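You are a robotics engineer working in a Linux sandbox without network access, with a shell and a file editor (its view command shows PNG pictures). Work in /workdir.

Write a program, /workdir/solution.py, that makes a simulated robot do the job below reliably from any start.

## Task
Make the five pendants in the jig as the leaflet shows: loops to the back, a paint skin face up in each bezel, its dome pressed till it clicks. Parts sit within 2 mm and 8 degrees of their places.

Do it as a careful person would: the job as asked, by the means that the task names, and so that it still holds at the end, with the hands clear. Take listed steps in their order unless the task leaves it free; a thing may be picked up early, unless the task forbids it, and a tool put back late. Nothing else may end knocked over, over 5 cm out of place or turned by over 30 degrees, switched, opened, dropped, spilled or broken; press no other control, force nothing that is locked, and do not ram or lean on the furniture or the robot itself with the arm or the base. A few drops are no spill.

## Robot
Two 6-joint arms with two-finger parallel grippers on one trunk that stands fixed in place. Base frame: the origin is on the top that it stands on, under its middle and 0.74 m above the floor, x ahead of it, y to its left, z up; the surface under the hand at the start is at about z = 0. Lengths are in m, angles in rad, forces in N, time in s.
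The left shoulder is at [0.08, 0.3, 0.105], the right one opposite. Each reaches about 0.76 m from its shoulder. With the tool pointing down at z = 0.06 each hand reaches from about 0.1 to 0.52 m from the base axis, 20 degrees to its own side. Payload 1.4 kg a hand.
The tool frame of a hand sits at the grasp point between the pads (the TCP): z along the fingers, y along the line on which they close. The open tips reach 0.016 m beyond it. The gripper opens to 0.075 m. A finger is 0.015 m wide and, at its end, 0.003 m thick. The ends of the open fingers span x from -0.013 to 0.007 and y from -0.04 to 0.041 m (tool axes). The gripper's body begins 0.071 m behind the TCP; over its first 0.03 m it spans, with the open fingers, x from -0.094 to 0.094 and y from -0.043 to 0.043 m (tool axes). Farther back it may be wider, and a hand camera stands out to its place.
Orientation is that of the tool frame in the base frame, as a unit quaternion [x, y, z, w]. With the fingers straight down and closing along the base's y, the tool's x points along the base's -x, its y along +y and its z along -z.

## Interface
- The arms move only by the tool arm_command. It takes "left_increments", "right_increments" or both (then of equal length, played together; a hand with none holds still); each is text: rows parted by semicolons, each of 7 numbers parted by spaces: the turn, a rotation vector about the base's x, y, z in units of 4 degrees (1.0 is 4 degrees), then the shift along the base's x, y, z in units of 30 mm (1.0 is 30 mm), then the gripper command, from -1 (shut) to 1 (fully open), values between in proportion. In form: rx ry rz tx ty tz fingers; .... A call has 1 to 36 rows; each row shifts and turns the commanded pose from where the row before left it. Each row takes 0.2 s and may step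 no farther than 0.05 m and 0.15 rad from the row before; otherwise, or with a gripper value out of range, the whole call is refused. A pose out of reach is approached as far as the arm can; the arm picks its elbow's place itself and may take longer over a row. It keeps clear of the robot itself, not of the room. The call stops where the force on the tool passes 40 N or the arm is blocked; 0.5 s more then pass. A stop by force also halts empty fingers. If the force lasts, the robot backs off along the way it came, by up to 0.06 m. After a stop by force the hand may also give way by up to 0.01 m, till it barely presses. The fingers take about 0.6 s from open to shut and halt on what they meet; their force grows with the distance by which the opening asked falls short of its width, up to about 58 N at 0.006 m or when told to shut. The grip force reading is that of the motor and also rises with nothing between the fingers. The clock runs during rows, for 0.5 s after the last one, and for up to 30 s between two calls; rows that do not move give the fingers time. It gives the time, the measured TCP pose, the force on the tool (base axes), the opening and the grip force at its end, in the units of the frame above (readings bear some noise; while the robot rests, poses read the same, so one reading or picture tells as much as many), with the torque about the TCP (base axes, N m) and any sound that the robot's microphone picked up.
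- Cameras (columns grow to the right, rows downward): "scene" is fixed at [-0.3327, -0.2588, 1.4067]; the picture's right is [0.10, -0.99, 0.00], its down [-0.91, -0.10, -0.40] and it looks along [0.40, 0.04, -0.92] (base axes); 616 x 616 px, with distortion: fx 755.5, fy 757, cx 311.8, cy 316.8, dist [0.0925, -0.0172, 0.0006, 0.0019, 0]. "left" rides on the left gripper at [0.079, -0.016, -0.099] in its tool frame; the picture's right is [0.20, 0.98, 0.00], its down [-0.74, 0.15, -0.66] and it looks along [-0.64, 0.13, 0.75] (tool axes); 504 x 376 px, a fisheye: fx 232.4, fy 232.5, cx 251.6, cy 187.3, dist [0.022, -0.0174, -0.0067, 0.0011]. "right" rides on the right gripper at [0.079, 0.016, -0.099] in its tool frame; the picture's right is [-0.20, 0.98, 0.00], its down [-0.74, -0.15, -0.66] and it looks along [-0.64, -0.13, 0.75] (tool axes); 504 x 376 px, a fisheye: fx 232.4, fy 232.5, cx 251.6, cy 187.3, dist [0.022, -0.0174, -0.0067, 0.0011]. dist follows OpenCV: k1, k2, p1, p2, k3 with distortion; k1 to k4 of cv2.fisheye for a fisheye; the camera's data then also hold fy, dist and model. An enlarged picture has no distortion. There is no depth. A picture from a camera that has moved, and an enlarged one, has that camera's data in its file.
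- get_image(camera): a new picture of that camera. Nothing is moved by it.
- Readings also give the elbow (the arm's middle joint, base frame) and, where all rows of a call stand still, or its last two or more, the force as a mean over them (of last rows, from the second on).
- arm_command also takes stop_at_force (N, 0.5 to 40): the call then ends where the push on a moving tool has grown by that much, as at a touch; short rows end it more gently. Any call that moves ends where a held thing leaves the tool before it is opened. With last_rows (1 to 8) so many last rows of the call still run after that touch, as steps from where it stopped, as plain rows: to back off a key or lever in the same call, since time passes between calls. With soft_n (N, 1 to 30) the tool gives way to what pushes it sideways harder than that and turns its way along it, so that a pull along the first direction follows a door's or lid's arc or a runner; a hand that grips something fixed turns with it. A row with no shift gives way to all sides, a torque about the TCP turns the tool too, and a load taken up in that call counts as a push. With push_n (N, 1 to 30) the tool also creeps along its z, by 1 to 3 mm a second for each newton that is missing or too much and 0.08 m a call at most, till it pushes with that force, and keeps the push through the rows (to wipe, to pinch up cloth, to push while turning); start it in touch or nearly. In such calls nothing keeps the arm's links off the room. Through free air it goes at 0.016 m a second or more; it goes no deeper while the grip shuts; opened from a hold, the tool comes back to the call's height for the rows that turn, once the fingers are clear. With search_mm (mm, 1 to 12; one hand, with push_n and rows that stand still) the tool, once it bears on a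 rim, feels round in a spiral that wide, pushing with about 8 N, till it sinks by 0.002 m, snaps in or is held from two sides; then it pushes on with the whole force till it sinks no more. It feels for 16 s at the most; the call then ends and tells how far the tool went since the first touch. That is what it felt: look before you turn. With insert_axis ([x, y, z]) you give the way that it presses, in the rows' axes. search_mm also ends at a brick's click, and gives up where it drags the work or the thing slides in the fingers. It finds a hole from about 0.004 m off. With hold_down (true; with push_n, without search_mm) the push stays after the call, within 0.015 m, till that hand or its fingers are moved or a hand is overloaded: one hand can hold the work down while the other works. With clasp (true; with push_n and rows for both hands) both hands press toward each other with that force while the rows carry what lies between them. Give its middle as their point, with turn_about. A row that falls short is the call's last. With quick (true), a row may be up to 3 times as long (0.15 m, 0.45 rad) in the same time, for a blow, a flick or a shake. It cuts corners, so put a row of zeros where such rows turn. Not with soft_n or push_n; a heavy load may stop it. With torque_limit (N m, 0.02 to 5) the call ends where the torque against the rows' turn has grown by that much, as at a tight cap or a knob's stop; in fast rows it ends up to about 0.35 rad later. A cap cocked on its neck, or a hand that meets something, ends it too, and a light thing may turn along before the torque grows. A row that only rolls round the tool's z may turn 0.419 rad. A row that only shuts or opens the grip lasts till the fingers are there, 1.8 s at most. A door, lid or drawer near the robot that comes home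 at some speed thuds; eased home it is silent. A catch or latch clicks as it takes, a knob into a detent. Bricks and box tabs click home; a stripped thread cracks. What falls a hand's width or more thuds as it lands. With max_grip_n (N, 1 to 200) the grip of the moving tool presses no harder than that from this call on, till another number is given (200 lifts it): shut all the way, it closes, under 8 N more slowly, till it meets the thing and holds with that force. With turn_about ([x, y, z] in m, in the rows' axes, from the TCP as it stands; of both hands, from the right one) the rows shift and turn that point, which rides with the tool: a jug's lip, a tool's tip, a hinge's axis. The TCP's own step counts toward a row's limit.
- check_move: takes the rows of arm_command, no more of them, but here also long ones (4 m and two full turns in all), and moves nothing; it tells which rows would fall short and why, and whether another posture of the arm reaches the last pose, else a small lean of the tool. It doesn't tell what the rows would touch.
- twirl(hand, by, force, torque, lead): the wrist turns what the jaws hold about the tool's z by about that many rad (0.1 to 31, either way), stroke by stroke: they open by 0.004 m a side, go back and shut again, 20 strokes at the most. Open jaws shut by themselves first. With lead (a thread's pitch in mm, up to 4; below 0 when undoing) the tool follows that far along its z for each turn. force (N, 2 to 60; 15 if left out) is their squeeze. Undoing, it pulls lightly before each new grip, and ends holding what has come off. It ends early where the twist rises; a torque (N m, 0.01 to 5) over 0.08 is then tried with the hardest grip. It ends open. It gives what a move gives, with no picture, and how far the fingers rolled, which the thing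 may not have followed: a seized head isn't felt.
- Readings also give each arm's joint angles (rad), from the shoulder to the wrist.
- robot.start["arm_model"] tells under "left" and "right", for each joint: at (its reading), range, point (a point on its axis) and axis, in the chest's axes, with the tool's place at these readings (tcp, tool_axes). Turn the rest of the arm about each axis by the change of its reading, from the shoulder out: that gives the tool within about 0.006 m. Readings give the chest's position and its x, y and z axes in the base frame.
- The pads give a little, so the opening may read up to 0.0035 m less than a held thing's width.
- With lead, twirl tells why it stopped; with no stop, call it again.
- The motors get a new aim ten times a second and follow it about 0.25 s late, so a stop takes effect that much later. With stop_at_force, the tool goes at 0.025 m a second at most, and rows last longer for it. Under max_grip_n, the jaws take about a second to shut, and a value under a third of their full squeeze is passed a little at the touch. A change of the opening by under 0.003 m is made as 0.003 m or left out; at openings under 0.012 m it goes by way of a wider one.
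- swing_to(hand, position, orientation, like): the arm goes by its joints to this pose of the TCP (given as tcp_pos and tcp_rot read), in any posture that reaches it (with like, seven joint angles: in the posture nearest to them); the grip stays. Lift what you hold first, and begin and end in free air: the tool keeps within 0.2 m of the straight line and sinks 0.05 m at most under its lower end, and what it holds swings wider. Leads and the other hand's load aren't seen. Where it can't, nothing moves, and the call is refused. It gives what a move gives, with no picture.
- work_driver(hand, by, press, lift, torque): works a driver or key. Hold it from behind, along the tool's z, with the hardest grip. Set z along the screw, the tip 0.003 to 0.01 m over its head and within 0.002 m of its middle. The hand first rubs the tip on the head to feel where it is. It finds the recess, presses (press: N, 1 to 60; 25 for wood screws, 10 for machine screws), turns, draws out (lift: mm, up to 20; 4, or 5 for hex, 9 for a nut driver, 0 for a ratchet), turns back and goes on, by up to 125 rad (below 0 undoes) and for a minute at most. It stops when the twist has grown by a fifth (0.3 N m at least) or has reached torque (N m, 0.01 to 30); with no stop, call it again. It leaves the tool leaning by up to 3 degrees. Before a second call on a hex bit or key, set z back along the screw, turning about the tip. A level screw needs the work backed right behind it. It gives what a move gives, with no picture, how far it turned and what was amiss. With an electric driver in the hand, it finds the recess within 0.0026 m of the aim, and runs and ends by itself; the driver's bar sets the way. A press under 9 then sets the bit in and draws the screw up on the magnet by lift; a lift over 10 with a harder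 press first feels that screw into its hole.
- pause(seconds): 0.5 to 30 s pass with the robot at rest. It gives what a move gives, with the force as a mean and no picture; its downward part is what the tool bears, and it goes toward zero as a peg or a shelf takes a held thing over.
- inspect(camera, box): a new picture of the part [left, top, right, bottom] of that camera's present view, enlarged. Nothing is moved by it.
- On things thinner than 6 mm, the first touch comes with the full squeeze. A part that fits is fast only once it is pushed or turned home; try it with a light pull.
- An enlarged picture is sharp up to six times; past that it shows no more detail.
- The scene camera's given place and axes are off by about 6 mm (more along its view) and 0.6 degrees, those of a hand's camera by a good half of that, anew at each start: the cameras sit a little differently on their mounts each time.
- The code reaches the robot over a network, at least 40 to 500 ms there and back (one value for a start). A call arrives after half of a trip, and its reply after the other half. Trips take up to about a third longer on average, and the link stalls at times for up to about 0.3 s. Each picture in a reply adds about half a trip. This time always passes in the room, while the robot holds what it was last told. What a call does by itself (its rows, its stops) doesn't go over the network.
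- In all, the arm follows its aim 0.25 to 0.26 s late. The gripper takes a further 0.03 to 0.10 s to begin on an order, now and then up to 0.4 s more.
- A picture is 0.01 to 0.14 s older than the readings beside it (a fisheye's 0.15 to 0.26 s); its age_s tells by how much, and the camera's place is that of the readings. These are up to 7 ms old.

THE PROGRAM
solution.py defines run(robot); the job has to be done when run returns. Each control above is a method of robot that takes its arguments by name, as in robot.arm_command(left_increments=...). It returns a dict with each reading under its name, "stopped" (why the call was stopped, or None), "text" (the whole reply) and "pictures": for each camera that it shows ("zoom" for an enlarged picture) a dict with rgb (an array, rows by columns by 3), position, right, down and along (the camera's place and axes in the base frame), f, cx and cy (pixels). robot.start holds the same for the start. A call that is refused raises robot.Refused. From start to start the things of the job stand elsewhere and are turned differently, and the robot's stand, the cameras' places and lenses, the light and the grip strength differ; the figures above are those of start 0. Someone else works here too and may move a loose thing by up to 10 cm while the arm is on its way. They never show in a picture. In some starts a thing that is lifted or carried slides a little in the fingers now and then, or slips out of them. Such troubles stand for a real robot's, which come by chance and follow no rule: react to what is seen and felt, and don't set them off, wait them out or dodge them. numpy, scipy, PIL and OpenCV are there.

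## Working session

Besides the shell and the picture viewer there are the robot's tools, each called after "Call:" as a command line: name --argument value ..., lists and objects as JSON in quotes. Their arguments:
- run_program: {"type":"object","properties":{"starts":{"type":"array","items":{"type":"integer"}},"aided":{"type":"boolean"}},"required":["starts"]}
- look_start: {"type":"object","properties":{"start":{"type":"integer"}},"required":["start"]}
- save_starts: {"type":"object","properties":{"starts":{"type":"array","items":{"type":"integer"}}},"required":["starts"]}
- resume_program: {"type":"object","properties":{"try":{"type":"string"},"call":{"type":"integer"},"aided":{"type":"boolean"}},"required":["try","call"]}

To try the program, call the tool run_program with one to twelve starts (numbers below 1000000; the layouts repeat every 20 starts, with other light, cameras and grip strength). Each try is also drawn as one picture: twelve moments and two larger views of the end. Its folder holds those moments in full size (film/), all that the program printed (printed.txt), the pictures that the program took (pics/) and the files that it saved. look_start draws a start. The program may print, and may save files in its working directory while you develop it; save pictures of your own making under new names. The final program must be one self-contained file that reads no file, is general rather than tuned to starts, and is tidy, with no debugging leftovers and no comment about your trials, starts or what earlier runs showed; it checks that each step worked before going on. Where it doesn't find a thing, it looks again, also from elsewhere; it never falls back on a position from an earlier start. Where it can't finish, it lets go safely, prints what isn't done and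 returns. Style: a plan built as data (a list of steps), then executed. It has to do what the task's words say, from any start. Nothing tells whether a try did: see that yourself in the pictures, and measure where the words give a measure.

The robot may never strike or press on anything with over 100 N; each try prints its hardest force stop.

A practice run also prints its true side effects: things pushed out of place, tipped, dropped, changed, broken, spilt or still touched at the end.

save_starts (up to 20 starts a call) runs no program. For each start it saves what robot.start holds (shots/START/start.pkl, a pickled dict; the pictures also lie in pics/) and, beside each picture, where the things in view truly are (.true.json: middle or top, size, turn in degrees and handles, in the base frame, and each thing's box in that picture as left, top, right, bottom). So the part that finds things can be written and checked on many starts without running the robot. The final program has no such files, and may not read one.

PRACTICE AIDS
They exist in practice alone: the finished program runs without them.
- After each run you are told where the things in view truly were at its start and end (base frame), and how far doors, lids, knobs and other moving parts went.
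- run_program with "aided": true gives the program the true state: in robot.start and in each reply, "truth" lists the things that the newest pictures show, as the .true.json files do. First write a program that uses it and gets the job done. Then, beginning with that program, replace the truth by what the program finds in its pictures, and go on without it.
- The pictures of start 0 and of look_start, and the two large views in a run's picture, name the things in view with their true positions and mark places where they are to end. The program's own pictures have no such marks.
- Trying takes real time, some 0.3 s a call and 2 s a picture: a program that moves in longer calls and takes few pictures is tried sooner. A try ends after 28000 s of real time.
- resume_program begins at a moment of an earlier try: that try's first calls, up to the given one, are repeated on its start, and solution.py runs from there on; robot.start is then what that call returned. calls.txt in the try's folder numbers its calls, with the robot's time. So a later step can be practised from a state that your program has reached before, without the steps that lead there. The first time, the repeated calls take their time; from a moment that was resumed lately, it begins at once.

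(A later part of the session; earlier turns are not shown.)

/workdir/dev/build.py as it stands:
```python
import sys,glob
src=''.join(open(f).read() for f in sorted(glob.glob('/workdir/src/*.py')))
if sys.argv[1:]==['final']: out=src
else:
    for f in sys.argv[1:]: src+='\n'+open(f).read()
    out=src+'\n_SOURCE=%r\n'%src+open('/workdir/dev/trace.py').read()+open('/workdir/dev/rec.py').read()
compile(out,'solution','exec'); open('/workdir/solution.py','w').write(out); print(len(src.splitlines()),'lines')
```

Call:
run_program --starts '[142,143,145,150,155,217,158,140,141,146,152,159]'

```text
start 142: the program ran to its end; ended at 957 s after 462 calls; force stops 0; side effects: none; picture: runs/062_start142/film.png
truly, at the start (base frame, m): round bezel middle [0.167, 0.409, 0.02], turned -63.0 degrees; round paint skin middle [0.234, 0.047, 0.016], turned -112.0 degrees; oval bezel middle [0.098, 0.606, 0.02], turned -77.0 degrees; oval paint skin middle [0.187, 0.564, 0.016], turned -76.0 degrees; round bezel middle [0.237, 0.433, 0.02], turned -67.0 degrees; round paint skin middle [0.164, 0.63, 0.016], turned -71.0 degrees; square bezel middle [0.144, 0.475, 0.02], turned -64.0 degrees; square paint skin middle [0.219, -0.022, 0.016], turned -97.0 degrees; square bezel middle [0.121, 0.54, 0.02], turned -83.0 degrees; square paint skin middle [0.21, 0.498, 0.016], turned -61.0 degrees; round glass dome middle [0.147, -0.006, 0.021], turned -110.0 degrees; oval glass dome middle [0.204, -0.09, 0.021], turned -106.0 degrees; round glass dome middle [0.117, -0.143, 0.021], turned -102.0 degrees; square glass dome middle [0.162, 0.063, 0.021], turned -98.0 degrees; square glass dome middle [0.132, -0.074, 0.021], turned -94.0 degrees; leaflet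 middle [0.515, 0.315, 0.133], turned -96.0 degrees
truly, at the end (base frame, m): round bezel middle [0.234, 0.284, 0.021], turned -90.0 degrees; round paint skin middle [0.23, 0.284, 0.019], turned -113.0 degrees; oval bezel middle [0.235, 0.22, 0.021], turned -91.0 degrees; oval paint skin middle [0.23, 0.22, 0.019], turned -91.0 degrees; round bezel middle [0.235, 0.156, 0.021], turned -90.0 degrees; round paint skin middle [0.231, 0.156, 0.019], turned -70.0 degrees; square bezel middle [0.297, 0.254, 0.021], turned -90.0 degrees; square paint skin middle [0.292, 0.254, 0.019], turned -89.0 degrees; square bezel middle [0.297, 0.186, 0.021], turned -89.0 degrees; square paint skin middle [0.292, 0.186, 0.019], turned -90.0 degrees; round glass dome middle [0.23, 0.156, 0.027], turned -110.0 degrees; oval glass dome middle [0.23, 0.22, 0.027], turned -93.0 degrees; round glass dome middle [0.23, 0.284, 0.027], turned -13.0 degrees; square glass dome middle [0.293, 0.186, 0.027], turned -89.0 degrees; square glass dome middle [0.293, 0.254, 0.027], turned -91.0 degrees; leaflet middle [0.515, 0.315, 0.133], turned -96.0 degrees

start 143: the program ran to its end; ended at 1170 s after 532 calls; force stops 0; side effects: none; picture: runs/062_start143/film.png
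truly, at the start (base frame, m): round bezel middle [0.185, 0.155, 0.02], turned -85.0 degrees; round paint skin middle [0.274, -0.234, 0.016], turned -103.0 degrees; oval bezel middle [0.194, 0.364, 0.02], turned -99.0 degrees; oval paint skin middle [0.261, 0.291, 0.016], turned -98.0 degrees; round bezel middle [0.259, 0.152, 0.02], turned -89.0 degrees; round paint skin middle [0.264, 0.361, 0.016], turned -93.0 degrees; square bezel middle [0.188, 0.225, 0.02], turned -86.0 degrees; square paint skin middle [0.271, -0.304, 0.016], turned -88.0 degrees; square bezel middle [0.191, 0.294, 0.02], turned -105.0 degrees; square paint skin middle [0.258, 0.222, 0.016], turned -83.0 degrees; round glass dome middle [0.197, -0.301, 0.021], turned -101.0 degrees; oval glass dome middle [0.267, -0.374, 0.021], turned -97.0 degrees; round glass dome middle [0.19, -0.44, 0.021], turned -93.0 degrees; square glass dome middle [0.2, -0.231, 0.021], turned -89.0 degrees; square glass dome middle [0.194, -0.37, 0.021], turned -85.0 degrees; dome board middle [0.232, -0.337, 0.008], turned -93.0 degrees
truly, at the end (base frame, m): round bezel middle [0.234, 0.034, 0.021], turned -90.0 degrees; round paint skin middle [0.23, 0.034, 0.019], turned -103.0 degrees; oval bezel middle [0.234, -0.03, 0.021], turned -90.0 degrees; oval paint skin middle [0.23, -0.03, 0.019], turned 91.0 degrees; round bezel middle [0.234, -0.094, 0.021], turned -91.0 degrees; round paint skin middle [0.23, -0.094, 0.019], turned -152.0 degrees; square bezel middle [0.297, 0.004, 0.021], turned -90.0 degrees; square paint skin middle [0.292, 0.004, 0.019], turned -1.0 degrees; square bezel middle [0.297, -0.064, 0.021], turned -91.0 degrees; square paint skin middle [0.292, -0.064, 0.019], turned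 -90.0 degrees; round glass dome middle [0.23, 0.034, 0.027], turned -71.0 degrees; oval glass dome middle [0.23, -0.03, 0.027], turned -90.0 degrees; round glass dome middle [0.23, -0.094, 0.027], turned -93.0 degrees; square glass dome middle [0.292, 0.004, 0.027], turned -91.0 degrees; square glass dome middle [0.292, -0.064, 0.027], turned 0.0 degrees; dome board middle [0.232, -0.337, 0.008], turned -93.0 degrees

start 145: the program ran to its end; ended at 1008 s after 548 calls; force stops 0; side effects: none; picture: runs/062_start145/film.png
truly, at the start (base frame, m): round bezel middle [0.236, -0.011, 0.02], turned -57.0 degrees; round paint skin middle [0.332, -0.378, 0.016], turned -122.0 degrees; oval bezel middle [0.147, 0.178, 0.02], turned -71.0 degrees; oval paint skin middle [0.24, 0.145, 0.016], turned -70.0 degrees; round bezel middle [0.303, 0.02, 0.02], turned -61.0 degrees; round paint skin middle [0.21, 0.208, 0.016], turned -65.0 degrees; square bezel middle [0.206, 0.052, 0.02], turned -58.0 degrees; square paint skin middle [0.306, -0.443, 0.016], turned -107.0 degrees; square bezel middle [0.177, 0.114, 0.02], turned -77.0 degrees; square paint skin middle [0.27, 0.081, 0.016], turned -55.0 degrees; round glass dome middle [0.237, -0.415, 0.021], turned -120.0 degrees; oval glass dome middle [0.28, -0.508, 0.021], turned -116.0 degrees; round glass dome middle [0.185, -0.545, 0.021], turned -112.0 degrees; square glass dome middle [0.263, -0.35, 0.021], turned -108.0 degrees; square glass dome middle [0.211, -0.48, 0.021], turned -104.0 degrees; dome board middle [0.258, -0.461, 0.008], turned -112.0 degrees
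truly, at the end (base frame, m): round bezel middle [0.235, -0.116, 0.021], turned -91.0 degrees; round paint skin middle [0.23, -0.116, 0.019], turned -123.0 degrees; oval bezel middle [0.235, -0.18, 0.021], turned -90.0 degrees; oval paint skin middle [0.231, -0.179, 0.019], turned -92.0 degrees; round bezel middle [0.235, -0.244, 0.021], turned -91.0 degrees; round paint skin middle [0.231, -0.243, 0.019], turned -66.0 degrees; square bezel middle [0.297, -0.146, 0.021], turned -90.0 degrees; square paint skin middle [0.293, -0.146, 0.019], turned -90.0 degrees; square bezel middle [0.297, -0.214, 0.021], turned -91.0 degrees; square paint skin middle [0.292, -0.213, 0.019], turned -90.0 degrees; round glass dome middle [0.231, -0.116, 0.027], turned -118.0 degrees; oval glass dome middle [0.231, -0.18, 0.027], turned -91.0 degrees; round glass dome middle [0.231, -0.244, 0.027], turned -113.0 degrees; square glass dome middle [0.293, -0.146, 0.027], turned -92.0 degrees; square glass dome middle [0.292, -0.214, 0.027], turned -91.0 degrees; dome board middle [0.258, -0.461, 0.008], turned -112.0 degrees

start 150: the program ran to its end; ended at 1235 s after 550 calls; force stops 0; side effects: none; picture: runs/062_start150/film.png
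truly, at the start (base frame, m): round bezel middle [0.149, -0.006, 0.02], turned -92.0 degrees; round paint skin middle [0.284, -0.375, 0.016], turned -88.0 degrees; oval bezel middle [0.184, 0.2, 0.02], turned -106.0 degrees; oval paint skin middle [0.242, 0.12, 0.016], turned -105.0 degrees; round bezel middle [0.222, -0.019, 0.02], turned -96.0 degrees; round paint skin middle [0.253, 0.189, 0.016], turned -100.0 degrees; square bezel middle [0.161, 0.063, 0.02], turned -93.0 degrees; square paint skin middle [0.298, -0.444, 0.016], turned -73.0 degrees; square bezel middle [0.173, 0.131, 0.02], turned -112.0 degrees; square paint skin middle [0.23, 0.051, 0.016], turned -90.0 degrees; round glass dome middle [0.226, -0.459, 0.021], turned -86.0 degrees; oval glass dome middle [0.312, -0.512, 0.021], turned -82.0 degrees; round glass dome middle [0.254, -0.596, 0.021], turned -78.0 degrees; square glass dome middle [0.211, -0.39, 0.021], turned -74.0 degrees; square glass dome middle [0.24, -0.527, 0.021], turned -70.0 degrees; dome board middle [0.269, -0.486, 0.008], turned -78.0 degrees
truly, at the end (base frame, m): round bezel middle [0.235, -0.116, 0.021], turned -92.0 degrees; round paint skin middle [0.231, -0.116, 0.019], turned -92.0 degrees; oval bezel middle [0.235, -0.18, 0.021], turned -90.0 degrees; oval paint skin middle [0.231, -0.18, 0.019], turned 90.0 degrees; round bezel middle [0.234, -0.244, 0.021], turned -90.0 degrees; round paint skin middle [0.23, -0.244, 0.019], turned -98.0 degrees; square bezel middle [0.297, -0.146, 0.021], turned -91.0 degrees; square paint skin middle [0.292, -0.146, 0.019], turned -91.0 degrees; square bezel middle [0.297, -0.214, 0.021], turned -90.0 degrees; square paint skin middle [0.292, -0.214, 0.019],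 turned -90.0 degrees; round glass dome middle [0.231, -0.116, 0.027], turned -88.0 degrees; oval glass dome middle [0.231, -0.18, 0.027], turned -89.0 degrees; round glass dome middle [0.23, -0.244, 0.027], turned -79.0 degrees; square glass dome middle [0.292, -0.146, 0.027], turned -91.0 degrees; square glass dome middle [0.292, -0.214, 0.027], turned -90.0 degrees; dome board middle [0.269, -0.486, 0.008], turned -78.0 degrees
To seat the green oval skin: the right hand does not settle where it should.
To seat the green oval skin: the right hand does not settle where it should.
To seat the green oval skin: the right hand does not settle where it should.

start 155: the program ran to its end; ended at 1202 s after 626 calls; force stops 0; side effects: none; picture: runs/062_start155/film.png
truly, at the start (base frame, m): round bezel middle [0.178, 0.129, 0.02], turned -84.0 degrees; round paint skin middle [0.266, -0.259, 0.016], turned -109.0 degrees; oval bezel middle [0.185, 0.338, 0.02], turned -98.0 degrees; oval paint skin middle [0.253, 0.266, 0.016], turned -97.0 degrees; round bezel middle [0.252, 0.126, 0.02], turned -88.0 degrees; round paint skin middle [0.255, 0.336, 0.016], turned -92.0 degrees; square bezel middle [0.18, 0.199, 0.02], turned -85.0 degrees; square paint skin middle [0.255, -0.328, 0.016], turned -94.0 degrees; square bezel middle [0.183, 0.268, 0.02], turned -104.0 degrees; square paint skin middle [0.25, 0.196, 0.016], turned -82.0 degrees; oval glass dome middle [0.244, -0.397, 0.021], turned -103.0 degrees; round glass dome middle [0.16, -0.455, 0.021], turned -99.0 degrees; square glass dome middle [0.193, -0.248, 0.021], turned -95.0 degrees; square glass dome middle [0.171, -0.386, 0.021], turned -91.0 degrees; bezel board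 middle [0.214, 0.233, 0.008], turned -92.0 degrees; dome board middle [0.213, -0.357, 0.008], turned -99.0 degrees
truly, at the end (base frame, m): round bezel middle [0.235, -0.016, 0.021], turned -90.0 degrees; round paint skin middle [0.23, -0.016, 0.019], turned -106.0 degrees; oval bezel middle [0.234, -0.08, 0.021], turned -90.0 degrees; oval paint skin middle [0.231, -0.08, 0.019], turned -91.0 degrees; round bezel middle [0.234, -0.144, 0.021], turned -89.0 degrees; round paint skin middle [0.23, -0.144, 0.019], turned -47.0 degrees; square bezel middle [0.297, -0.046, 0.021], turned -91.0 degrees; square paint skin middle [0.292, -0.046, 0.019], turned -91.0 degrees; square bezel middle [0.297, -0.114, 0.021], turned -90.0 degrees; square paint skin middle [0.292, -0.114, 0.019], turned -179.0 degrees; round glass dome middle [0.23, -0.144, 0.027], turned -60.0 degrees; oval glass dome middle [0.23, -0.08, 0.027], turned -89.0 degrees; round glass dome middle [0.231, -0.016, 0.027], turned -98.0 degrees; square glass dome middle [0.292, -0.046, 0.027], turned -91.0 degrees; square glass dome middle [0.293, -0.114, 0.027], turned 0.0 degrees; dome board middle [0.213, -0.357, 0.008], turned -99.0 degrees

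start 217: the program ran to its end; ended at 1165 s after 701 calls; force stops 0; side effects: none; picture: runs/062_start217/film.png
truly, at the start (base frame, m): round bezel middle [0.26, 0.088, 0.02], turned -81.0 degrees; round paint skin middle [0.231, -0.274, 0.016], turned -101.0 degrees; oval bezel middle [0.259, 0.297, 0.02], turned -95.0 degrees; oval paint skin middle [0.329, 0.228, 0.016], turned -94.0 degrees; round bezel middle [0.335, 0.089, 0.02], turned -85.0 degrees; round paint skin middle [0.329, 0.298, 0.016], turned -89.0 degrees; square bezel middle [0.26, 0.158, 0.02], turned -82.0 degrees; square paint skin middle [0.229, -0.344, 0.016], turned -86.0 degrees; square bezel middle [0.259, 0.227, 0.02], turned -101.0 degrees; square paint skin middle [0.33, 0.158, 0.016], turned -79.0 degrees; oval glass dome middle [0.228, -0.414, 0.021], turned -95.0 degrees; round glass dome middle [0.152, -0.482, 0.021], turned -91.0 degrees; square glass dome middle [0.157, -0.272, 0.021], turned -87.0 degrees; square glass dome middle [0.154, -0.412, 0.021], turned -83.0 degrees; leaflet middle [0.517, -0.176, 0.133], turned -95.0 degrees; bezel board middle [0.292, 0.193, 0.008], turned -89.0 degrees
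truly, at the end (base frame, m): round bezel middle [0.234, -0.016, 0.021], turned -89.0 degrees; round paint skin middle [0.23, -0.016, 0.019], turned -102.0 degrees; oval bezel middle [0.234, -0.08, 0.021], turned -89.0 degrees; oval paint skin middle [0.23, -0.08, 0.019], turned -89.0 degrees; round bezel middle [0.234, -0.144, 0.021], turned -89.0 degrees; round paint skin middle [0.23, -0.144, 0.019], turned -44.0 degrees; square bezel middle [0.297, -0.046, 0.021], turned -91.0 degrees; square paint skin middle [0.292, -0.046, 0.019], turned 179.0 degrees; square bezel middle [0.297, -0.114, 0.021], turned -91.0 degrees; square paint skin middle [0.293, -0.114, 0.019], turned 87.0 degrees; round glass dome middle [0.23, -0.144, 0.027], turned -26.0 degrees; oval glass dome middle [0.23, -0.08, 0.027], turned -89.0 degrees; round glass dome middle [0.23, -0.016, 0.027], turned -94.0 degrees; square glass dome middle [0.292, -0.114, 0.027], turned -90.0 degrees; square glass dome middle [0.292, -0.046, 0.027], turned -91.0 degrees; bezel board middle [0.292, 0.193, 0.008], turned -89.0 degrees
To seat the purple square skin: the left hand does not settle where it should.

start 158: the program ran to its end; ended at 1256 s after 592 calls; force stops 0; side effects: none; picture: runs/062_start158/film.png
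truly, at the start (base frame, m): round bezel middle [0.208, 0.183, 0.02], turned -99.0 degrees; round paint skin middle [0.309, -0.263, 0.016], turned -123.0 degrees; oval bezel middle [0.268, 0.383, 0.02], turned -113.0 degrees; oval paint skin middle [0.315, 0.296, 0.016], turned -112.0 degrees; round bezel middle [0.279, 0.161, 0.02], turned -103.0 degrees; round paint skin middle [0.335, 0.363, 0.016], turned -107.0 degrees; square bezel middle [0.228, 0.25, 0.02], turned -100.0 degrees; square paint skin middle [0.282, -0.328, 0.016], turned -108.0 degrees; square bezel middle [0.248, 0.315, 0.02], turned -119.0 degrees; square paint skin middle [0.295, 0.229, 0.016], turned -97.0 degrees; round glass dome middle [0.214, -0.299, 0.021], turned -121.0 degrees; oval glass dome middle [0.255, -0.392, 0.021], turned -117.0 degrees; round glass dome middle [0.16, -0.429, 0.021], turned -113.0 degrees; square glass dome middle [0.241, -0.235, 0.021], turned -109.0 degrees; square glass dome middle [0.187, -0.364, 0.021], turned -105.0 degrees; bezel board middle [0.27, 0.273, 0.008], turned -107.0 degrees
truly, at the end (base frame, m): round bezel middle [0.235, 0.034, 0.021], turned -89.0 degrees; round paint skin middle [0.23, 0.034, 0.019], turned -43.0 degrees; oval bezel middle [0.235, -0.03, 0.021], turned -90.0 degrees; oval paint skin middle [0.231, -0.031, 0.019], turned 91.0 degrees; round bezel middle [0.234, -0.094, 0.021], turned -90.0 degrees; round paint skin middle [0.23, -0.094, 0.019], turned -165.0 degrees; square bezel middle [0.297, 0.004, 0.021], turned -91.0 degrees; square paint skin middle [0.292, 0.004, 0.019], turned -1.0 degrees; square bezel middle [0.297, -0.064, 0.021], turned -91.0 degrees; square paint skin middle [0.293, -0.064, 0.019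], turned -180.0 degrees; round glass dome middle [0.23, -0.094, 0.027], turned -86.0 degrees; oval glass dome middle [0.231, -0.03, 0.027], turned -88.0 degrees; round glass dome middle [0.23, 0.034, 0.027], turned -108.0 degrees; square glass dome middle [0.292, -0.064, 0.027], turned -91.0 degrees; square glass dome middle [0.292, 0.004, 0.027], turned 180.0 degrees; bezel board middle [0.27, 0.273, 0.008], turned -107.0 degrees
To seat the gold square bezel: the left arm was halted: stopped in row 4 (left hand): the held thing
To seat the orange square skin: the right arm was halted: stopped in row 6 (right hand): the held th

start 140: the program ran to its end; ended at 875 s after 469 calls; force stops 0; side effects: none; picture: runs/062_start140/film.png
truly, at the start (base frame, m): round bezel middle [0.184, -0.075, 0.02], turned -101.0 degrees; round paint skin middle [0.204, -0.432, 0.016], turned -93.0 degrees; oval bezel middle [0.253, 0.122, 0.02], turned -115.0 degrees; oval paint skin middle [0.296, 0.034, 0.016], turned -114.0 degrees; round bezel middle [0.254, -0.1, 0.02], turned -105.0 degrees; round paint skin middle [0.319, 0.1, 0.016], turned -109.0 degrees; square bezel middle [0.207, -0.009, 0.02], turned -102.0 degrees; square paint skin middle [0.213, -0.501, 0.016], turned -78.0 degrees; square bezel middle [0.229, 0.056, 0.02], turned -121.0 degrees; square paint skin middle [0.273, -0.032, 0.016], turned -99.0 degrees; round glass dome middle [0.139, -0.51, 0.021], turned -91.0 degrees; oval glass dome middle [0.222, -0.571, 0.021], turned -87.0 degrees; round glass dome middle [0.157, -0.649, 0.021], turned -83.0 degrees; square glass dome middle [0.131, -0.441, 0.021], turned -79.0 degrees; square glass dome middle [0.148,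 -0.58, 0.021], turned -75.0 degrees; leaflet middle [0.506, -0.311, 0.133], turned -98.0 degrees
truly, at the end (base frame, m): round bezel middle [0.235, -0.216, 0.021], turned -88.0 degrees; round paint skin middle [0.231, -0.216, 0.019], turned -82.0 degrees; oval bezel middle [0.235, -0.28, 0.021], turned -87.0 degrees; oval paint skin middle [0.231, -0.28, 0.019], turned -87.0 degrees; round bezel middle [0.235, -0.344, 0.021], turned -91.0 degrees; round paint skin middle [0.231, -0.344, 0.019], turned -140.0 degrees; square bezel middle [0.297, -0.246, 0.021], turned -90.0 degrees; square paint skin middle [0.293, -0.246, 0.019], turned -90.0 degrees; square bezel middle [0.297, -0.314, 0.021], turned -91.0 degrees; square paint skin middle [0.292, -0.314, 0.019], turned -90.0 degrees; round glass dome middle [0.231, -0.344, 0.027], turned -91.0 degrees; oval glass dome middle [0.231, -0.28, 0.027], turned -88.0 degrees; round glass dome middle [0.231, -0.216, 0.027], turned -82.0 degrees; square glass dome middle [0.293, -0.314, 0.027], turned -91.0 degrees; square glass dome middle [0.293, -0.246, 0.027], turned -90.0 degrees; leaflet middle [0.506, -0.311, 0.133], turned -98.0 degrees

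start 141: the program ran to its end; ended at 999 s after 486 calls; force stops 0; side effects: none; picture: runs/062_start141/film.png
truly, at the start (base frame, m): round bezel middle [0.193, -0.127, 0.02], turned -61.0 degrees; round paint skin middle [0.242, -0.449, 0.016], turned -124.0 degrees; oval bezel middle [0.118, 0.068, 0.02], turned -75.0 degrees; oval paint skin middle [0.208, 0.028, 0.016], turned -74.0 degrees; round bezel middle [0.262, -0.101, 0.02], turned -65.0 degrees; round paint skin middle [0.183, 0.094, 0.016], turned -69.0 degrees; square bezel middle [0.168, -0.062, 0.02], turned -62.0 degrees; square paint skin middle [0.214, -0.513, 0.016], turned -109.0 degrees; square bezel middle [0.143, 0.002, 0.02], turned -81.0 degrees; square paint skin middle [0.234, -0.037, 0.016], turned -59.0 degrees; round glass dome middle [0.146, -0.483, 0.021], turned -122.0 degrees; oval glass dome middle [0.185, -0.577, 0.021], turned -118.0 degrees; round glass dome middle [0.089, -0.611, 0.021], turned -114.0 degrees; square glass dome middle [0.174, -0.419, 0.021], turned -110.0 degrees; square glass dome middle [0.118, -0.547, 0.021], turned -106.0 degrees; leaflet middle [0.502, -0.167, 0.133], turned -90.0 degrees
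truly, at the end (base frame, m): round bezel middle [0.235, -0.216, 0.021], turned -90.0 degrees; round paint skin middle [0.23, -0.216, 0.019], turned -124.0 degrees; oval bezel middle [0.235, -0.28, 0.021], turned -90.0 degrees; oval paint skin middle [0.231, -0.28, 0.019], turned -92.0 degrees; round bezel middle [0.235, -0.344, 0.021], turned -90.0 degrees; round paint skin middle [0.23, -0.344, 0.019], turned -87.0 degrees; square bezel middle [0.297, -0.246, 0.021], turned -90.0 degrees; square paint skin middle [0.292, -0.246, 0.019], turned -90.0 degrees; square bezel middle [0.297, -0.314, 0.021], turned -90.0 degrees; square paint skin middle [0.293, -0.314, 0.019], turned -90.0 degrees; round glass dome middle [0.23, -0.216, 0.027], turned -122.0 degrees; oval glass dome middle [0.23, -0.28, 0.027], turned -89.0 degrees; round glass dome middle [0.231, -0.344, 0.027], turned -114.0 degrees; square glass dome middle [0.293, -0.246, 0.027], turned -180.0 degrees; square glass dome middle [0.293, -0.314, 0.027], turned -89.0 degrees; leaflet middle [0.502, -0.167, 0.133], turned -90.0 degrees

start 146: the program ran to its end; ended at 787 s after 449 calls; force stops 0; side effects: none; picture: runs/062_start146/film.png
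truly, at the start (base frame, m): round bezel middle [0.138, -0.082, 0.02], turned -82.0 degrees; round paint skin middle [0.295, -0.461, 0.016], turned -120.0 degrees; oval bezel middle [0.139, 0.127, 0.02], turned -96.0 degrees; oval paint skin middle [0.209, 0.057, 0.016], turned -95.0 degrees; round bezel middle [0.212, -0.083, 0.02], turned -86.0 degrees; round paint skin middle [0.209, 0.127, 0.016], turned -90.0 degrees; square bezel middle [0.138, -0.012, 0.02], turned -83.0 degrees; square paint skin middle [0.271, -0.527, 0.016], turned -105.0 degrees; square bezel middle [0.139, 0.056, 0.02], turned -102.0 degrees; square paint skin middle [0.208, -0.013, 0.016], turned -80.0 degrees; round glass dome middle [0.202, -0.502, 0.021], turned -118.0 degrees; oval glass dome middle [0.248, -0.593, 0.021], turned -114.0 degrees; round glass dome middle [0.154, -0.634, 0.021], turned -110.0 degrees; square glass dome middle [0.225, -0.436, 0.021], turned -106.0 degrees; square glass dome middle [0.178, -0.568, 0.021], turned -102.0 degrees; leaflet middle [0.501, -0.333, 0.133], turned -85.0 degrees
truly, at the end (base frame, m): round bezel middle [0.234, -0.216, 0.021], turned -90.0 degrees; round paint skin middle [0.231, -0.216, 0.019], turned -119.0 degrees; oval bezel middle [0.234, -0.28, 0.021], turned -90.0 degrees; oval paint skin middle [0.23, -0.28, 0.019], turned -90.0 degrees; round bezel middle [0.235, -0.344, 0.021], turned -90.0 degrees; round paint skin middle [0.23, -0.343, 0.019], turned 180.0 degrees; square bezel middle [0.297, -0.246, 0.021], turned -91.0 degrees; square paint skin middle [0.292, -0.246, 0.019], turned -90.0 degrees; square bezel middle [0.297, -0.314, 0.021], turned -90.0 degrees; square paint skin middle [0.293, -0.314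, 0.019], turned -90.0 degrees; round glass dome middle [0.231, -0.344, 0.027], turned -117.0 degrees; oval glass dome middle [0.23, -0.28, 0.027], turned -90.0 degrees; round glass dome middle [0.23, -0.216, 0.027], turned -110.0 degrees; square glass dome middle [0.293, -0.314, 0.027], turned -89.0 degrees; square glass dome middle [0.293, -0.246, 0.027], turned -91.0 degrees; leaflet middle [0.501, -0.333, 0.133], turned -85.0 degrees

start 152: the program ran to its end; ended at 833 s after 465 calls; force stops 0; side effects: none; picture: runs/062_start152/film.png
truly, at the start (base frame, m): round bezel middle [0.175, -0.075, 0.02], turned -80.0 degrees; round paint skin middle [0.22, -0.451, 0.016], turned -71.0 degrees; oval bezel middle [0.167, 0.134, 0.02], turned -94.0 degrees; oval paint skin middle [0.24, 0.067, 0.016], turned -93.0 degrees; round bezel middle [0.249, -0.073, 0.02], turned -84.0 degrees; round paint skin middle [0.237, 0.137, 0.016], turned -88.0 degrees; square bezel middle [0.172, -0.005, 0.02], turned -81.0 degrees; square paint skin middle [0.254, -0.512, 0.016], turned -56.0 degrees; square bezel middle [0.17, 0.063, 0.02], turned -100.0 degrees; square paint skin middle [0.242, -0.003, 0.016], turned -78.0 degrees; round glass dome middle [0.19, -0.548, 0.021], turned -69.0 degrees; oval glass dome middle [0.289, -0.573, 0.021], turned -65.0 degrees; round glass dome middle [0.259, -0.67, 0.021], turned -61.0 degrees; square glass dome middle [0.156, -0.487, 0.021], turned -57.0 degrees; square glass dome middle [0.224, -0.609, 0.021], turned -53.0 degrees; leaflet middle [0.507, -0.183, 0.133], turned -96.0 degrees
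truly, at the end (base frame, m): round bezel middle [0.235, -0.216, 0.021], turned -90.0 degrees; round paint skin middle [0.231, -0.217, 0.019], turned -69.0 degrees; oval bezel middle [0.235, -0.28, 0.021], turned -89.0 degrees; oval paint skin middle [0.231, -0.281, 0.019], turned 92.0 degrees; round bezel middle [0.235, -0.344, 0.021], turned -91.0 degrees; round paint skin middle [0.231, -0.344, 0.019], turned -120.0 degrees; square bezel middle [0.297, -0.246, 0.021], turned -91.0 degrees; square paint skin middle [0.292, -0.246, 0.019], turned -89.0 degrees; square bezel middle [0.297, -0.314, 0.021], turned -90.0 degrees; square paint skin middle [0.293, -0.315, 0.019], turned -90.0 degrees; round glass dome middle [0.231, -0.344, 0.027], turned -70.0 degrees; oval glass dome middle [0.231, -0.28, 0.027], turned -89.0 degrees; round glass dome middle [0.231, -0.216, 0.027], turned -14.0 degrees; square glass dome middle [0.293, -0.246, 0.027], turned -90.0 degrees; square glass dome middle [0.293, -0.314, 0.027], turned -90.0 degrees; leaflet middle [0.507, -0.183, 0.133], turned -96.0 degrees

start 159: the program ran to its end; ended at 1105 s after 585 calls; force stops 0; side effects: none; picture: runs/062_start159/film.png
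truly, at the start (base frame, m): round bezel middle [0.131, -0.055, 0.02], turned -101.0 degrees; round paint skin middle [0.292, -0.483, 0.016], turned -115.0 degrees; oval bezel middle [0.2, 0.142, 0.02], turned -115.0 degrees; oval paint skin middle [0.243, 0.053, 0.016], turned -114.0 degrees; round bezel middle [0.2, -0.08, 0.02], turned -105.0 degrees; round paint skin middle [0.266, 0.119, 0.016], turned -109.0 degrees; square bezel middle [0.154, 0.011, 0.02], turned -102.0 degrees; square paint skin middle [0.274, -0.55, 0.016], turned -100.0 degrees; square bezel middle [0.176, 0.075, 0.02], turned -121.0 degrees; square paint skin middle [0.22, -0.013, 0.016], turned -99.0 degrees; round glass dome middle [0.202, -0.531, 0.021], turned -113.0 degrees; oval glass dome middle [0.255, -0.618, 0.021], turned -109.0 degrees; round glass dome middle [0.166, -0.666, 0.021], turned -105.0 degrees; square glass dome middle [0.22, -0.464, 0.021], turned -101.0 degrees; square glass dome middle [0.184, -0.599, 0.021], turned -97.0 degrees; leaflet middle [0.516, -0.254, 0.133], turned -99.0 degrees
truly, at the end (base frame, m): round bezel middle [0.234, -0.216, 0.021], turned -91.0 degrees; round paint skin middle [0.23, -0.216, 0.019], turned -117.0 degrees; oval bezel middle [0.235, -0.28, 0.021], turned -91.0 degrees; oval paint skin middle [0.23, -0.28, 0.019], turned -91.0 degrees; round bezel middle [0.234, -0.344, 0.021], turned -90.0 degrees; round paint skin middle [0.23, -0.344, 0.019], turned -140.0 degrees; square bezel middle [0.297, -0.246, 0.021], turned -90.0 degrees; square paint skin middle [0.293, -0.246, 0.019], turned -90.0 degrees; square bezel middle [0.297, -0.314, 0.021], turned -90.0 degrees; square paint skin middle [0.293, -0.314, 0.019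], turned -90.0 degrees; round glass dome middle [0.23, -0.216, 0.027], turned -114.0 degrees; oval glass dome middle [0.23, -0.28, 0.027], turned -91.0 degrees; round glass dome middle [0.23, -0.344, 0.027], turned -105.0 degrees; square glass dome middle [0.293, -0.246, 0.027], turned -90.0 degrees; square glass dome middle [0.293, -0.314, 0.027], turned -91.0 degrees; leaflet middle [0.516, -0.254, 0.133], turned -99.0 degrees
To seat the green oval skin: the right arm was halted: stopped in row 5 (right hand): the held thing
To seat the green oval skin: the right hand does not settle where it should.
To seat the blue round skin: the right hand does not settle where it should.
To seat the blue round skin: the right hand does not settle where it should.
```

```bash
cd /workdir && ls && ls runs | tail -8 && wc -l src/*.py && diff -r src keep/061 | head
```

```text
dev
keep
pics
runs
shots
solution.py
src
start0
062_start145
062_start146
062_start150
062_start152
062_start155
062_start158
062_start159
062_start217
    90 src/a_head.py
   256 src/b_kit.py
   173 src/c_vision.py
   328 src/d_arm.py
   527 src/e_bench.py
   742 src/f_work.py
    67 src/g_plan.py
  2183 total
```

```bash
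cd /workdir && for d in runs/062*; do echo -n "$d "; grep -c 'heard: snap' $d/trace.txt; done; ls runs | grep 062 | head -3; ls runs/$(ls runs | grep 062 | head -1)
```

```text
runs/062_start140 5
runs/062_start141 5
runs/062_start142 5
runs/062_start143 5
runs/062_start145 5
runs/062_start146 5
runs/062_start150 5
runs/062_start152 5
runs/062_start155 5
runs/062_start158 5
runs/062_start159 5
runs/062_start217 5
062_start140
062_start141
062_start142
calls.txt
film
film.png
fits.pkl
pics
printed.txt
rec.pkl
solution.py
trace.txt
```

```bash
cd /workdir && python3 dev/build.py final && wc -l solution.py && sed -n 1,350p solution.py
```

```text
2183 lines
2183 solution.py
"""Makes five paint skin pendants in the jig: bezels first, then skins, then domes.

The scene camera finds the jig, the boards and the parts.  Everything finer is
measured by fitting the kit's outlines to enlarged pictures of the hand's camera.
Lengths are in metres and angles in radians; poses are 4 x 4 matrices.
"""
import re
from collections import Counter, deque, namedtuple
from dataclasses import dataclass, field, replace
from functools import cache, partial
from itertools import product

import cv2
import numpy as np
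from scipy.ndimage import gaussian_filter1d
from scipy.spatial.transform import Rotation

MM = 0.001
DEG = np.pi / 180
inv = np.linalg.inv


# ------------------------------------------------------------------ poses

def pose(x=0.0, y=0.0, z=0.0, yaw=0.0):
    """A level pose."""
    return twist([0, 0, yaw, x, y, z])


def twist(six):
    """The pose given by a rotation vector and a shift."""
    result = np.eye(4)
    result[:3, :3] = cv2.Rodrigues(np.array(six[:3], float))[0]
    result[:3, 3] = six[3:]
    return result


def untwist(matrix):
    return np.r_[Rotation.from_matrix(matrix[:3, :3]).as_rotvec(), matrix[:3, 3]]


def frame(axes, origin):
    """The pose with these (nearly square) x, y and z axes."""
    result = np.eye(4)
    left, _, right = np.linalg.svd(np.array(axes, float).T)
    result[:3, :3] = left @ right
    result[:3, 3] = origin
    return result


def apply(matrix, points):
    return np.asarray(points, float) @ matrix[:3, :3].T + matrix[:3, 3]


def yaw_of(matrix):
    return np.arctan2(matrix[1, 0] - matrix[0, 1], matrix[0, 0] + matrix[1, 1])


def tilt_of(matrix):
    return np.arccos(np.clip(matrix[2, 2], -1, 1))


def levelled(matrix, z=None):
    return pose(*matrix[:2, 3], matrix[2, 3] if z is None else z, yaw_of(matrix))


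def raised(matrix, height):
    return pose(z=height) @ matrix


def apart(one, other):
    """The level distance between two poses."""
    return np.linalg.norm(one[:2, 3] - other[:2, 3])


def turn_between(one, other):
    return np.linalg.norm(untwist(inv(one) @ other)[:3])


def wrap(angle, period=2 * np.pi):
    return (angle + period / 2) % period - period / 2


def unit(vectors):
    return vectors / (np.linalg.norm(vectors, axis=-1, keepdims=True) + 1e-12)


def spread(tilt=0.0, yaw=0.0, xy=0.0, z=0.0):
    """How far a pose may be off, in its own axes (degrees and millimetres)."""
    return np.array([tilt * DEG, tilt * DEG, yaw * DEG, xy * MM, xy * MM, z * MM]) + 1e-6


# ------------------------------------------------------------------ the kit

@dataclass(frozen=True)
class Shape:
    """A rounded rectangle: half the sides of its core and the radius round that, in mm."""
    name: str
    core: tuple
    radius: float
    period: float       # the least turn after which it looks the same, 0 for any

    def outline(self, step=1.2):
        """Points of the core's edge, and the way outward from each."""
        points, normals = [], []
        count = max(4, int(np.pi / 2 * self.radius / step))
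        for quarter, corner in enumerate(((1, 1), (-1, 1), (-1, -1), (1, -1))):
            corner = np.multiply(corner, self.core)
            angles = (quarter + (np.arange(count) + 0.5) / count) * np.pi / 2
            points += [corner] * count
            normals += list(np.c_[np.cos(angles), np.sin(angles)])
            outward = np.array([np.cos((quarter + 1) * np.pi / 2), np.sin((quarter + 1) * np.pi / 2)])
            length = 2 * self.core[quarter % 2]
            pieces = int(length / step)
            for piece in range(pieces):
                points.append(corner + np.array([-outward[1], outward[0]]) * length * (piece + 0.5) / pieces)
                normals.append(outward)
        return np.array(points, float), np.array(normals)

    def width(self, turn=0.0):
        """The width between fingers that are turned so far against it, in metres."""
        return 2 * MM * (self.radius + np.abs([np.cos(turn), np.sin(turn)]) @ self.core)


ROUND = Shape("round", (0, 0), 18.0, 0.0)
OVAL = Shape("oval", (0, 6), 15.0, np.pi)
SQUARE = Shape("square", (12, 12), 4.5, np.pi / 2)


class Contour:
    """The silhouette of level rings round a shape, each given as (growth, height) in mm.

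    sign is 1 where it is brighter outside, -1 where darker and 0 where that varies;
    facing is 1 for only the stretch toward the eye.  With toward, only the stretch is
    kept that faces that way by more than the cosine cone.
    """

    def __init__(self, shape, rings, sign=0, facing=0, at=(0, 0), step=1.2, toward=None, cone=-0.5):
        core, normals = shape.outline(step)
        if toward is not None:
            kept = normals @ unit(np.array(toward, float)) > cone
            core, normals = core[kept], normals[kept]
        self.outward = np.c_[normals, np.zeros(len(core))]
        self.rings = MM * np.array([np.c_[at + core + (shape.radius + growth) * normals,
                                          np.full(len(core), height)] for growth, height in rings])
        self.sign, self.facing = sign, facing

    def edges(self, eye):
        rays = self.rings - eye
        slopes = (rays * self.outward).sum(2) / np.maximum(-rays[..., 2], 1e-3)
        kept = np.flatnonzero(self.facing * (slopes[0] + 0.15) <= 0)
        outward = self.outward[kept]
        return (self.rings[slopes.argmax(0)[kept], kept], outward[:, [1, 0, 2]] * [-1, 1, 0],
                outward, np.full(len(kept), self.sign))


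class Silhouette:
    """The outline of the convex solid with these corners."""

    def __init__(self, corners):
        self.corners = corners

    def edges(self, eye):
        rays = self.corners - eye
        ends = self.corners[cv2.convexHull(np.float32(rays[:, :2] / rays[:, 2:]), returnPoints=False)[:, 0]]
        sides = np.roll(ends, -1, axis=0) - ends
        lengths = np.cumsum(np.linalg.norm(sides, axis=1))
        marks = np.arange(0, lengths[-1], 1.2 * MM)
        side = np.searchsorted(lengths, marks, side="right")
        along = unit(sides[side])
        points = ends[side] + sides[side] - along * (lengths[side] - marks)[:, None]
        return points, along, points - self.corners.mean(0), np.zeros(len(points))


class Strokes:
    """Straight edges, each given as (start, end, outward, sign, number of points) in mm."""

    def __init__(self, strokes):
        rows = [(MM * (np.add(start, np.subtract(end, start) * share)), unit(np.subtract(end, start)),
                 outward, sign)
                for start, end, outward, sign, count in strokes
                for share in np.arange(1, count + 1) / (count + 1)]
        self.columns = tuple(np.array(column, float) for column in zip(*rows))

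    def edges(self, eye):
        return self.columns


class Model:
    """The edges that a thing shows, the level at which most of them lie, and their extent."""

    def __init__(self, level, radius, *lines):
        self.level, self.radius, self.lines = level * MM, radius * MM, lines

    def edges(self, eye):
        return tuple(np.concatenate(column) for column in zip(*(line.edges(eye) for line in self.lines)))


WALL = 2.45             # mm that a bezel reaches beyond its skin and dome
FLOOR = 2.0 * MM        # a bezel's floor
HEIGHTS = {"bezel": 9 * MM, "skin": 3 * MM, "dome": 12 * MM}
RIM = HEIGHTS["bezel"]
LOOP = Shape("loop", (0, 0), 4.7, 0.0)
POST = Shape("post", (0, 0), 10.0, 0.0)


@cache
def loop_model(shape, flipped):
    at, z = (0, shape.core[1] + shape.radius + WALL + 3.3), 1.3 if flipped else 7.8
    return Model(z, at[1] + LOOP.radius, Contour(LOOP, [(0.1, z)], at=at, step=0.6, toward=(0, 1)),
                 Contour(LOOP, [(-2.47, z - 0.1)], at=at, step=0.9))


@cache
def hollow_model(shape):
    """The inner edges of a bezel's wall: at its top, and at its foot on the far side."""
    return Model(8, 25, Contour(shape, [(0.6, 8.1)], step=2.4), Contour(shape, [(0.3, 2)], facing=-1, step=2.4))


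@cache
def part_model(kind, shape, flipped):
    """The edges of a part that lies right side up or upside down; either way its origin is at the bottom."""
    radius = np.hypot(*shape.core) + shape.radius
    if kind == "bezel" and flipped:
        return Model(8, radius + WALL, Contour(shape, [(WALL, 8.3), (WALL - 0.7, 9)]),
                     Contour(shape, [(WALL - 0.7, 9)], step=2.4), Contour(shape, [(WALL, 0)], facing=1))
    if kind == "bezel":
        return Model(8, radius + 11, Contour(shape, [(WALL, 9)]), Contour(shape, [(WALL, 0.7)], facing=1),
                     hollow_model(shape).lines[0], *loop_model(shape, flipped).lines)
    if kind == "skin":
        return Model(3, radius, Contour(shape, [(0, 3)]), Contour(shape, [(0, 0.4)], facing=1, step=2.4))
    cap = [(shape.radius * (np.cos(angle) - 1), 7.2 + 4.8 * np.sin(angle)) for angle in np.linspace(0.1, 1.0, 10)]
    rings = [(0, 0), (0, 7.2)] + ([(-3.5, 12)] if shape is SQUARE else cap)
    if flipped:
        return Model(8, radius, Contour(shape, [(growth, 12 - height) for growth, height in rings]))
    return Model(4, radius, Contour(shape, rings))


def corners_of(kind, shape, flipped=False):
    return np.vstack([line.rings.reshape(-1, 3) for line in part_model(kind, shape, flipped).lines[:2]])


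@cache
def standing_model(kind, shape):
    """The outline of a part that stands on its edge and faces along x."""
    x, y, z = corners_of(kind, shape).T
    return Model(x.max() / MM, 36, Silhouette(np.c_[z - z.max() / 2, y, x + x.max()]))


@cache
def leaning_model(kind, shape, flipped, tilt):
    """The outline of a part that leans on the jig's side; the origin is at the foot of that, x away from it."""
    corners = apply(twist([0, tilt, 0, 0, 0, 0]), corners_of(kind, shape, flipped))
    low = corners[:, 2].min()
    return Model(JIG_TOP / MM, 36, Silhouette(corners + [(JIG_TOP + low) / np.tan(tilt), 0, -low]))


def hull(shape, growth, low, high):
    """The corners of an upright solid round a shape; growth in mm, low and high in metres."""
    rings = [(growth, low / MM), (growth, high / MM)]
    return Contour(shape, rings, step=4).rings.reshape(-1, 3)


@dataclass(frozen=True)
class Pendant:
    """One pendant of the leaflet, and its nest on the jig (mm to the right and to the back)."""
    nest: tuple
    shape: Shape
    metal: str
    paint: str


LEAFLET = (
    Pendant((-34, 28), SQUARE, "silver", "orange"),
    Pendant((34, 28), SQUARE, "gold", "purple"),
    Pendant((-64, -33.9), ROUND, "gold", "pink"),
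    Pendant((0, -33.9), OVAL, "copper", "green"),
    Pendant((64, -33.9), ROUND, "silver", "blue"),
)

# The four fences of a nest: core and radius of their outer edge, its span in degrees,
# and how far behind the nest's middle the mark for the loop lies.
FENCES = {SQUARE: ((11.93, 11.93), 11.8, (0, 90), 22.95),
          ROUND: ((0, 0), 25.15, (23.85, 66.15), 24.37),
          OVAL: ((0.48, 6.44), 21.5, (23.2, 66.9), 27.37)}
FENCE_HEIGHT, FENCE_WIDTH = 4.8 * MM, 2.72 * MM
JIG_TOP, BOARD_TOP, POST_TOP = 16 * MM, 6 * MM, 15 * MM
JIG_PLATE = Shape("jig", (94, 66), 1.0, np.pi)
BOARD_PLATE = Shape("board", (134, 69), 1.0, np.pi)
JIG_SIDES = [pose(*(point + normal) * MM, -JIG_TOP, np.arctan2(*normal[::-1]))
             for point, normal in zip(*JIG_PLATE.outline(6)) if np.isclose(normal.prod(), 0) and normal[1] < 0.5]
POSTS = [(x * MM, y * MM) for x in (-105, -35, 35, 105) for y in (-37, 37)]


def jig_model():
    strokes, marks = [], []
    for pendant in LEAFLET:
        core, radius, span, mark = FENCES[pendant.shape]
        angles = np.linspace(*span, 4) * DEG
        for mirror in ((1, 1, 1), (1, -1, 1), (-1, 1, 1), (-1, -1, 1)):
            middle = np.r_[pendant.nest + np.multiply(core, mirror[:2]), FENCE_HEIGHT / MM]
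            rays = np.c_[np.cos(angles), np.sin(angles), 0 * angles] * mirror
            outer, inner = middle + radius * rays, middle + (radius - FENCE_WIDTH / MM) * rays
            strokes += [(outer[k], outer[k + 1], rays[k] + rays[k + 1], -1, 3) for k in range(3)]
            strokes += [(inner[k], inner[k + 1], -rays[k] - rays[k + 1], -1, 2) for k in range(3)]
            strokes += [(outer[end], inner[end], rays[end] - rays[beside], -1, 2)
                        for end, beside in ((0, 1), (3, 2))]
        at = np.add(pendant.nest, (0, mark))
        marks += [Contour(Shape("mark", (0, 0), size, 0.0), [(0, 0)], sign, at=at, step=2)
                  for size, sign in ((5.03, 1), (4.05, -1))]
    return Model(4, 105, Strokes(strokes), *marks)


JIG = jig_model()
FENCE_POINTS = JIG.lines[0].columns[0]
JIG_AND_PLATE = Model(3, 122, *JIG.lines,
                      Contour(JIG_PLATE, [(0, -JIG_TOP / MM), (0, 0)], step=3))
BOARD = Model(4, 155, Contour(BOARD_PLATE, [(0, 0), (0, BOARD_TOP / MM)], sign=1, step=4))

# The hand's frame has its origin midway between the pads' tips, x along the line on which
# they close, y away from the camera and z up the fingers.  HAND is its pose in the tool's.
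HAND = frame([[0, -1, 0], [-1, 0, 0], [0, 0, -1]], [0.0015, 0, 0.0152])
FULL_OPENING = 75 * MM
TIP_HALF_WIDTH = 5.5 * MM


def finger_model(opening):
    strokes = []
    for side in (1, -1):
        def at(x, y, z):
            return side * (x + opening / 2 / MM), y, z
        strokes += [(at(0, -5.35, 0), at(0, 5.48, 0.04), (-side, 0, 0), 1, 8),
                    (at(0, 5.48, 0.04), at(0, 22.7, 20), (-side, 0, 0), 1, 8),
                    (at(2.85, -5.81, 0.3), at(4.96, -5.69, 12), (side, 0, 0), 1, 12),
                    (at(-0.2, -5.35, 0), at(1.1, -5.35, 0), (0, -1, -1), 1, 2),
                    (at(1.2, -5.67, -0.3), at(2.4, -5.67, -0.3), (0, -1, -1), 1, 3)]
    return Model(0, 45, Strokes(strokes))


def hand_solids(opening):
    """Convex solids that together cover what the camera sees of the fingers and the gripper's body."""
    sections = [(-0.4, 3, -6, 5.5), (14, 5.5, -6, 17.6), (30, 12, -7, 27), (80, 30, -12, 30)]
    fingers = [[(side * (opening / 2 / MM + x), y, z)
                for z, thick, near, far in sections[k:k + 2] for x in (0, thick) for y in (near, far)]
               for side in (1, -1) for k in range(len(sections) - 1)]
    return MM * np.array(fingers + [list(product((-45, 45), (-25, 30), (86, 112)))])


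# ------------------------------------------------------------------ vision
```

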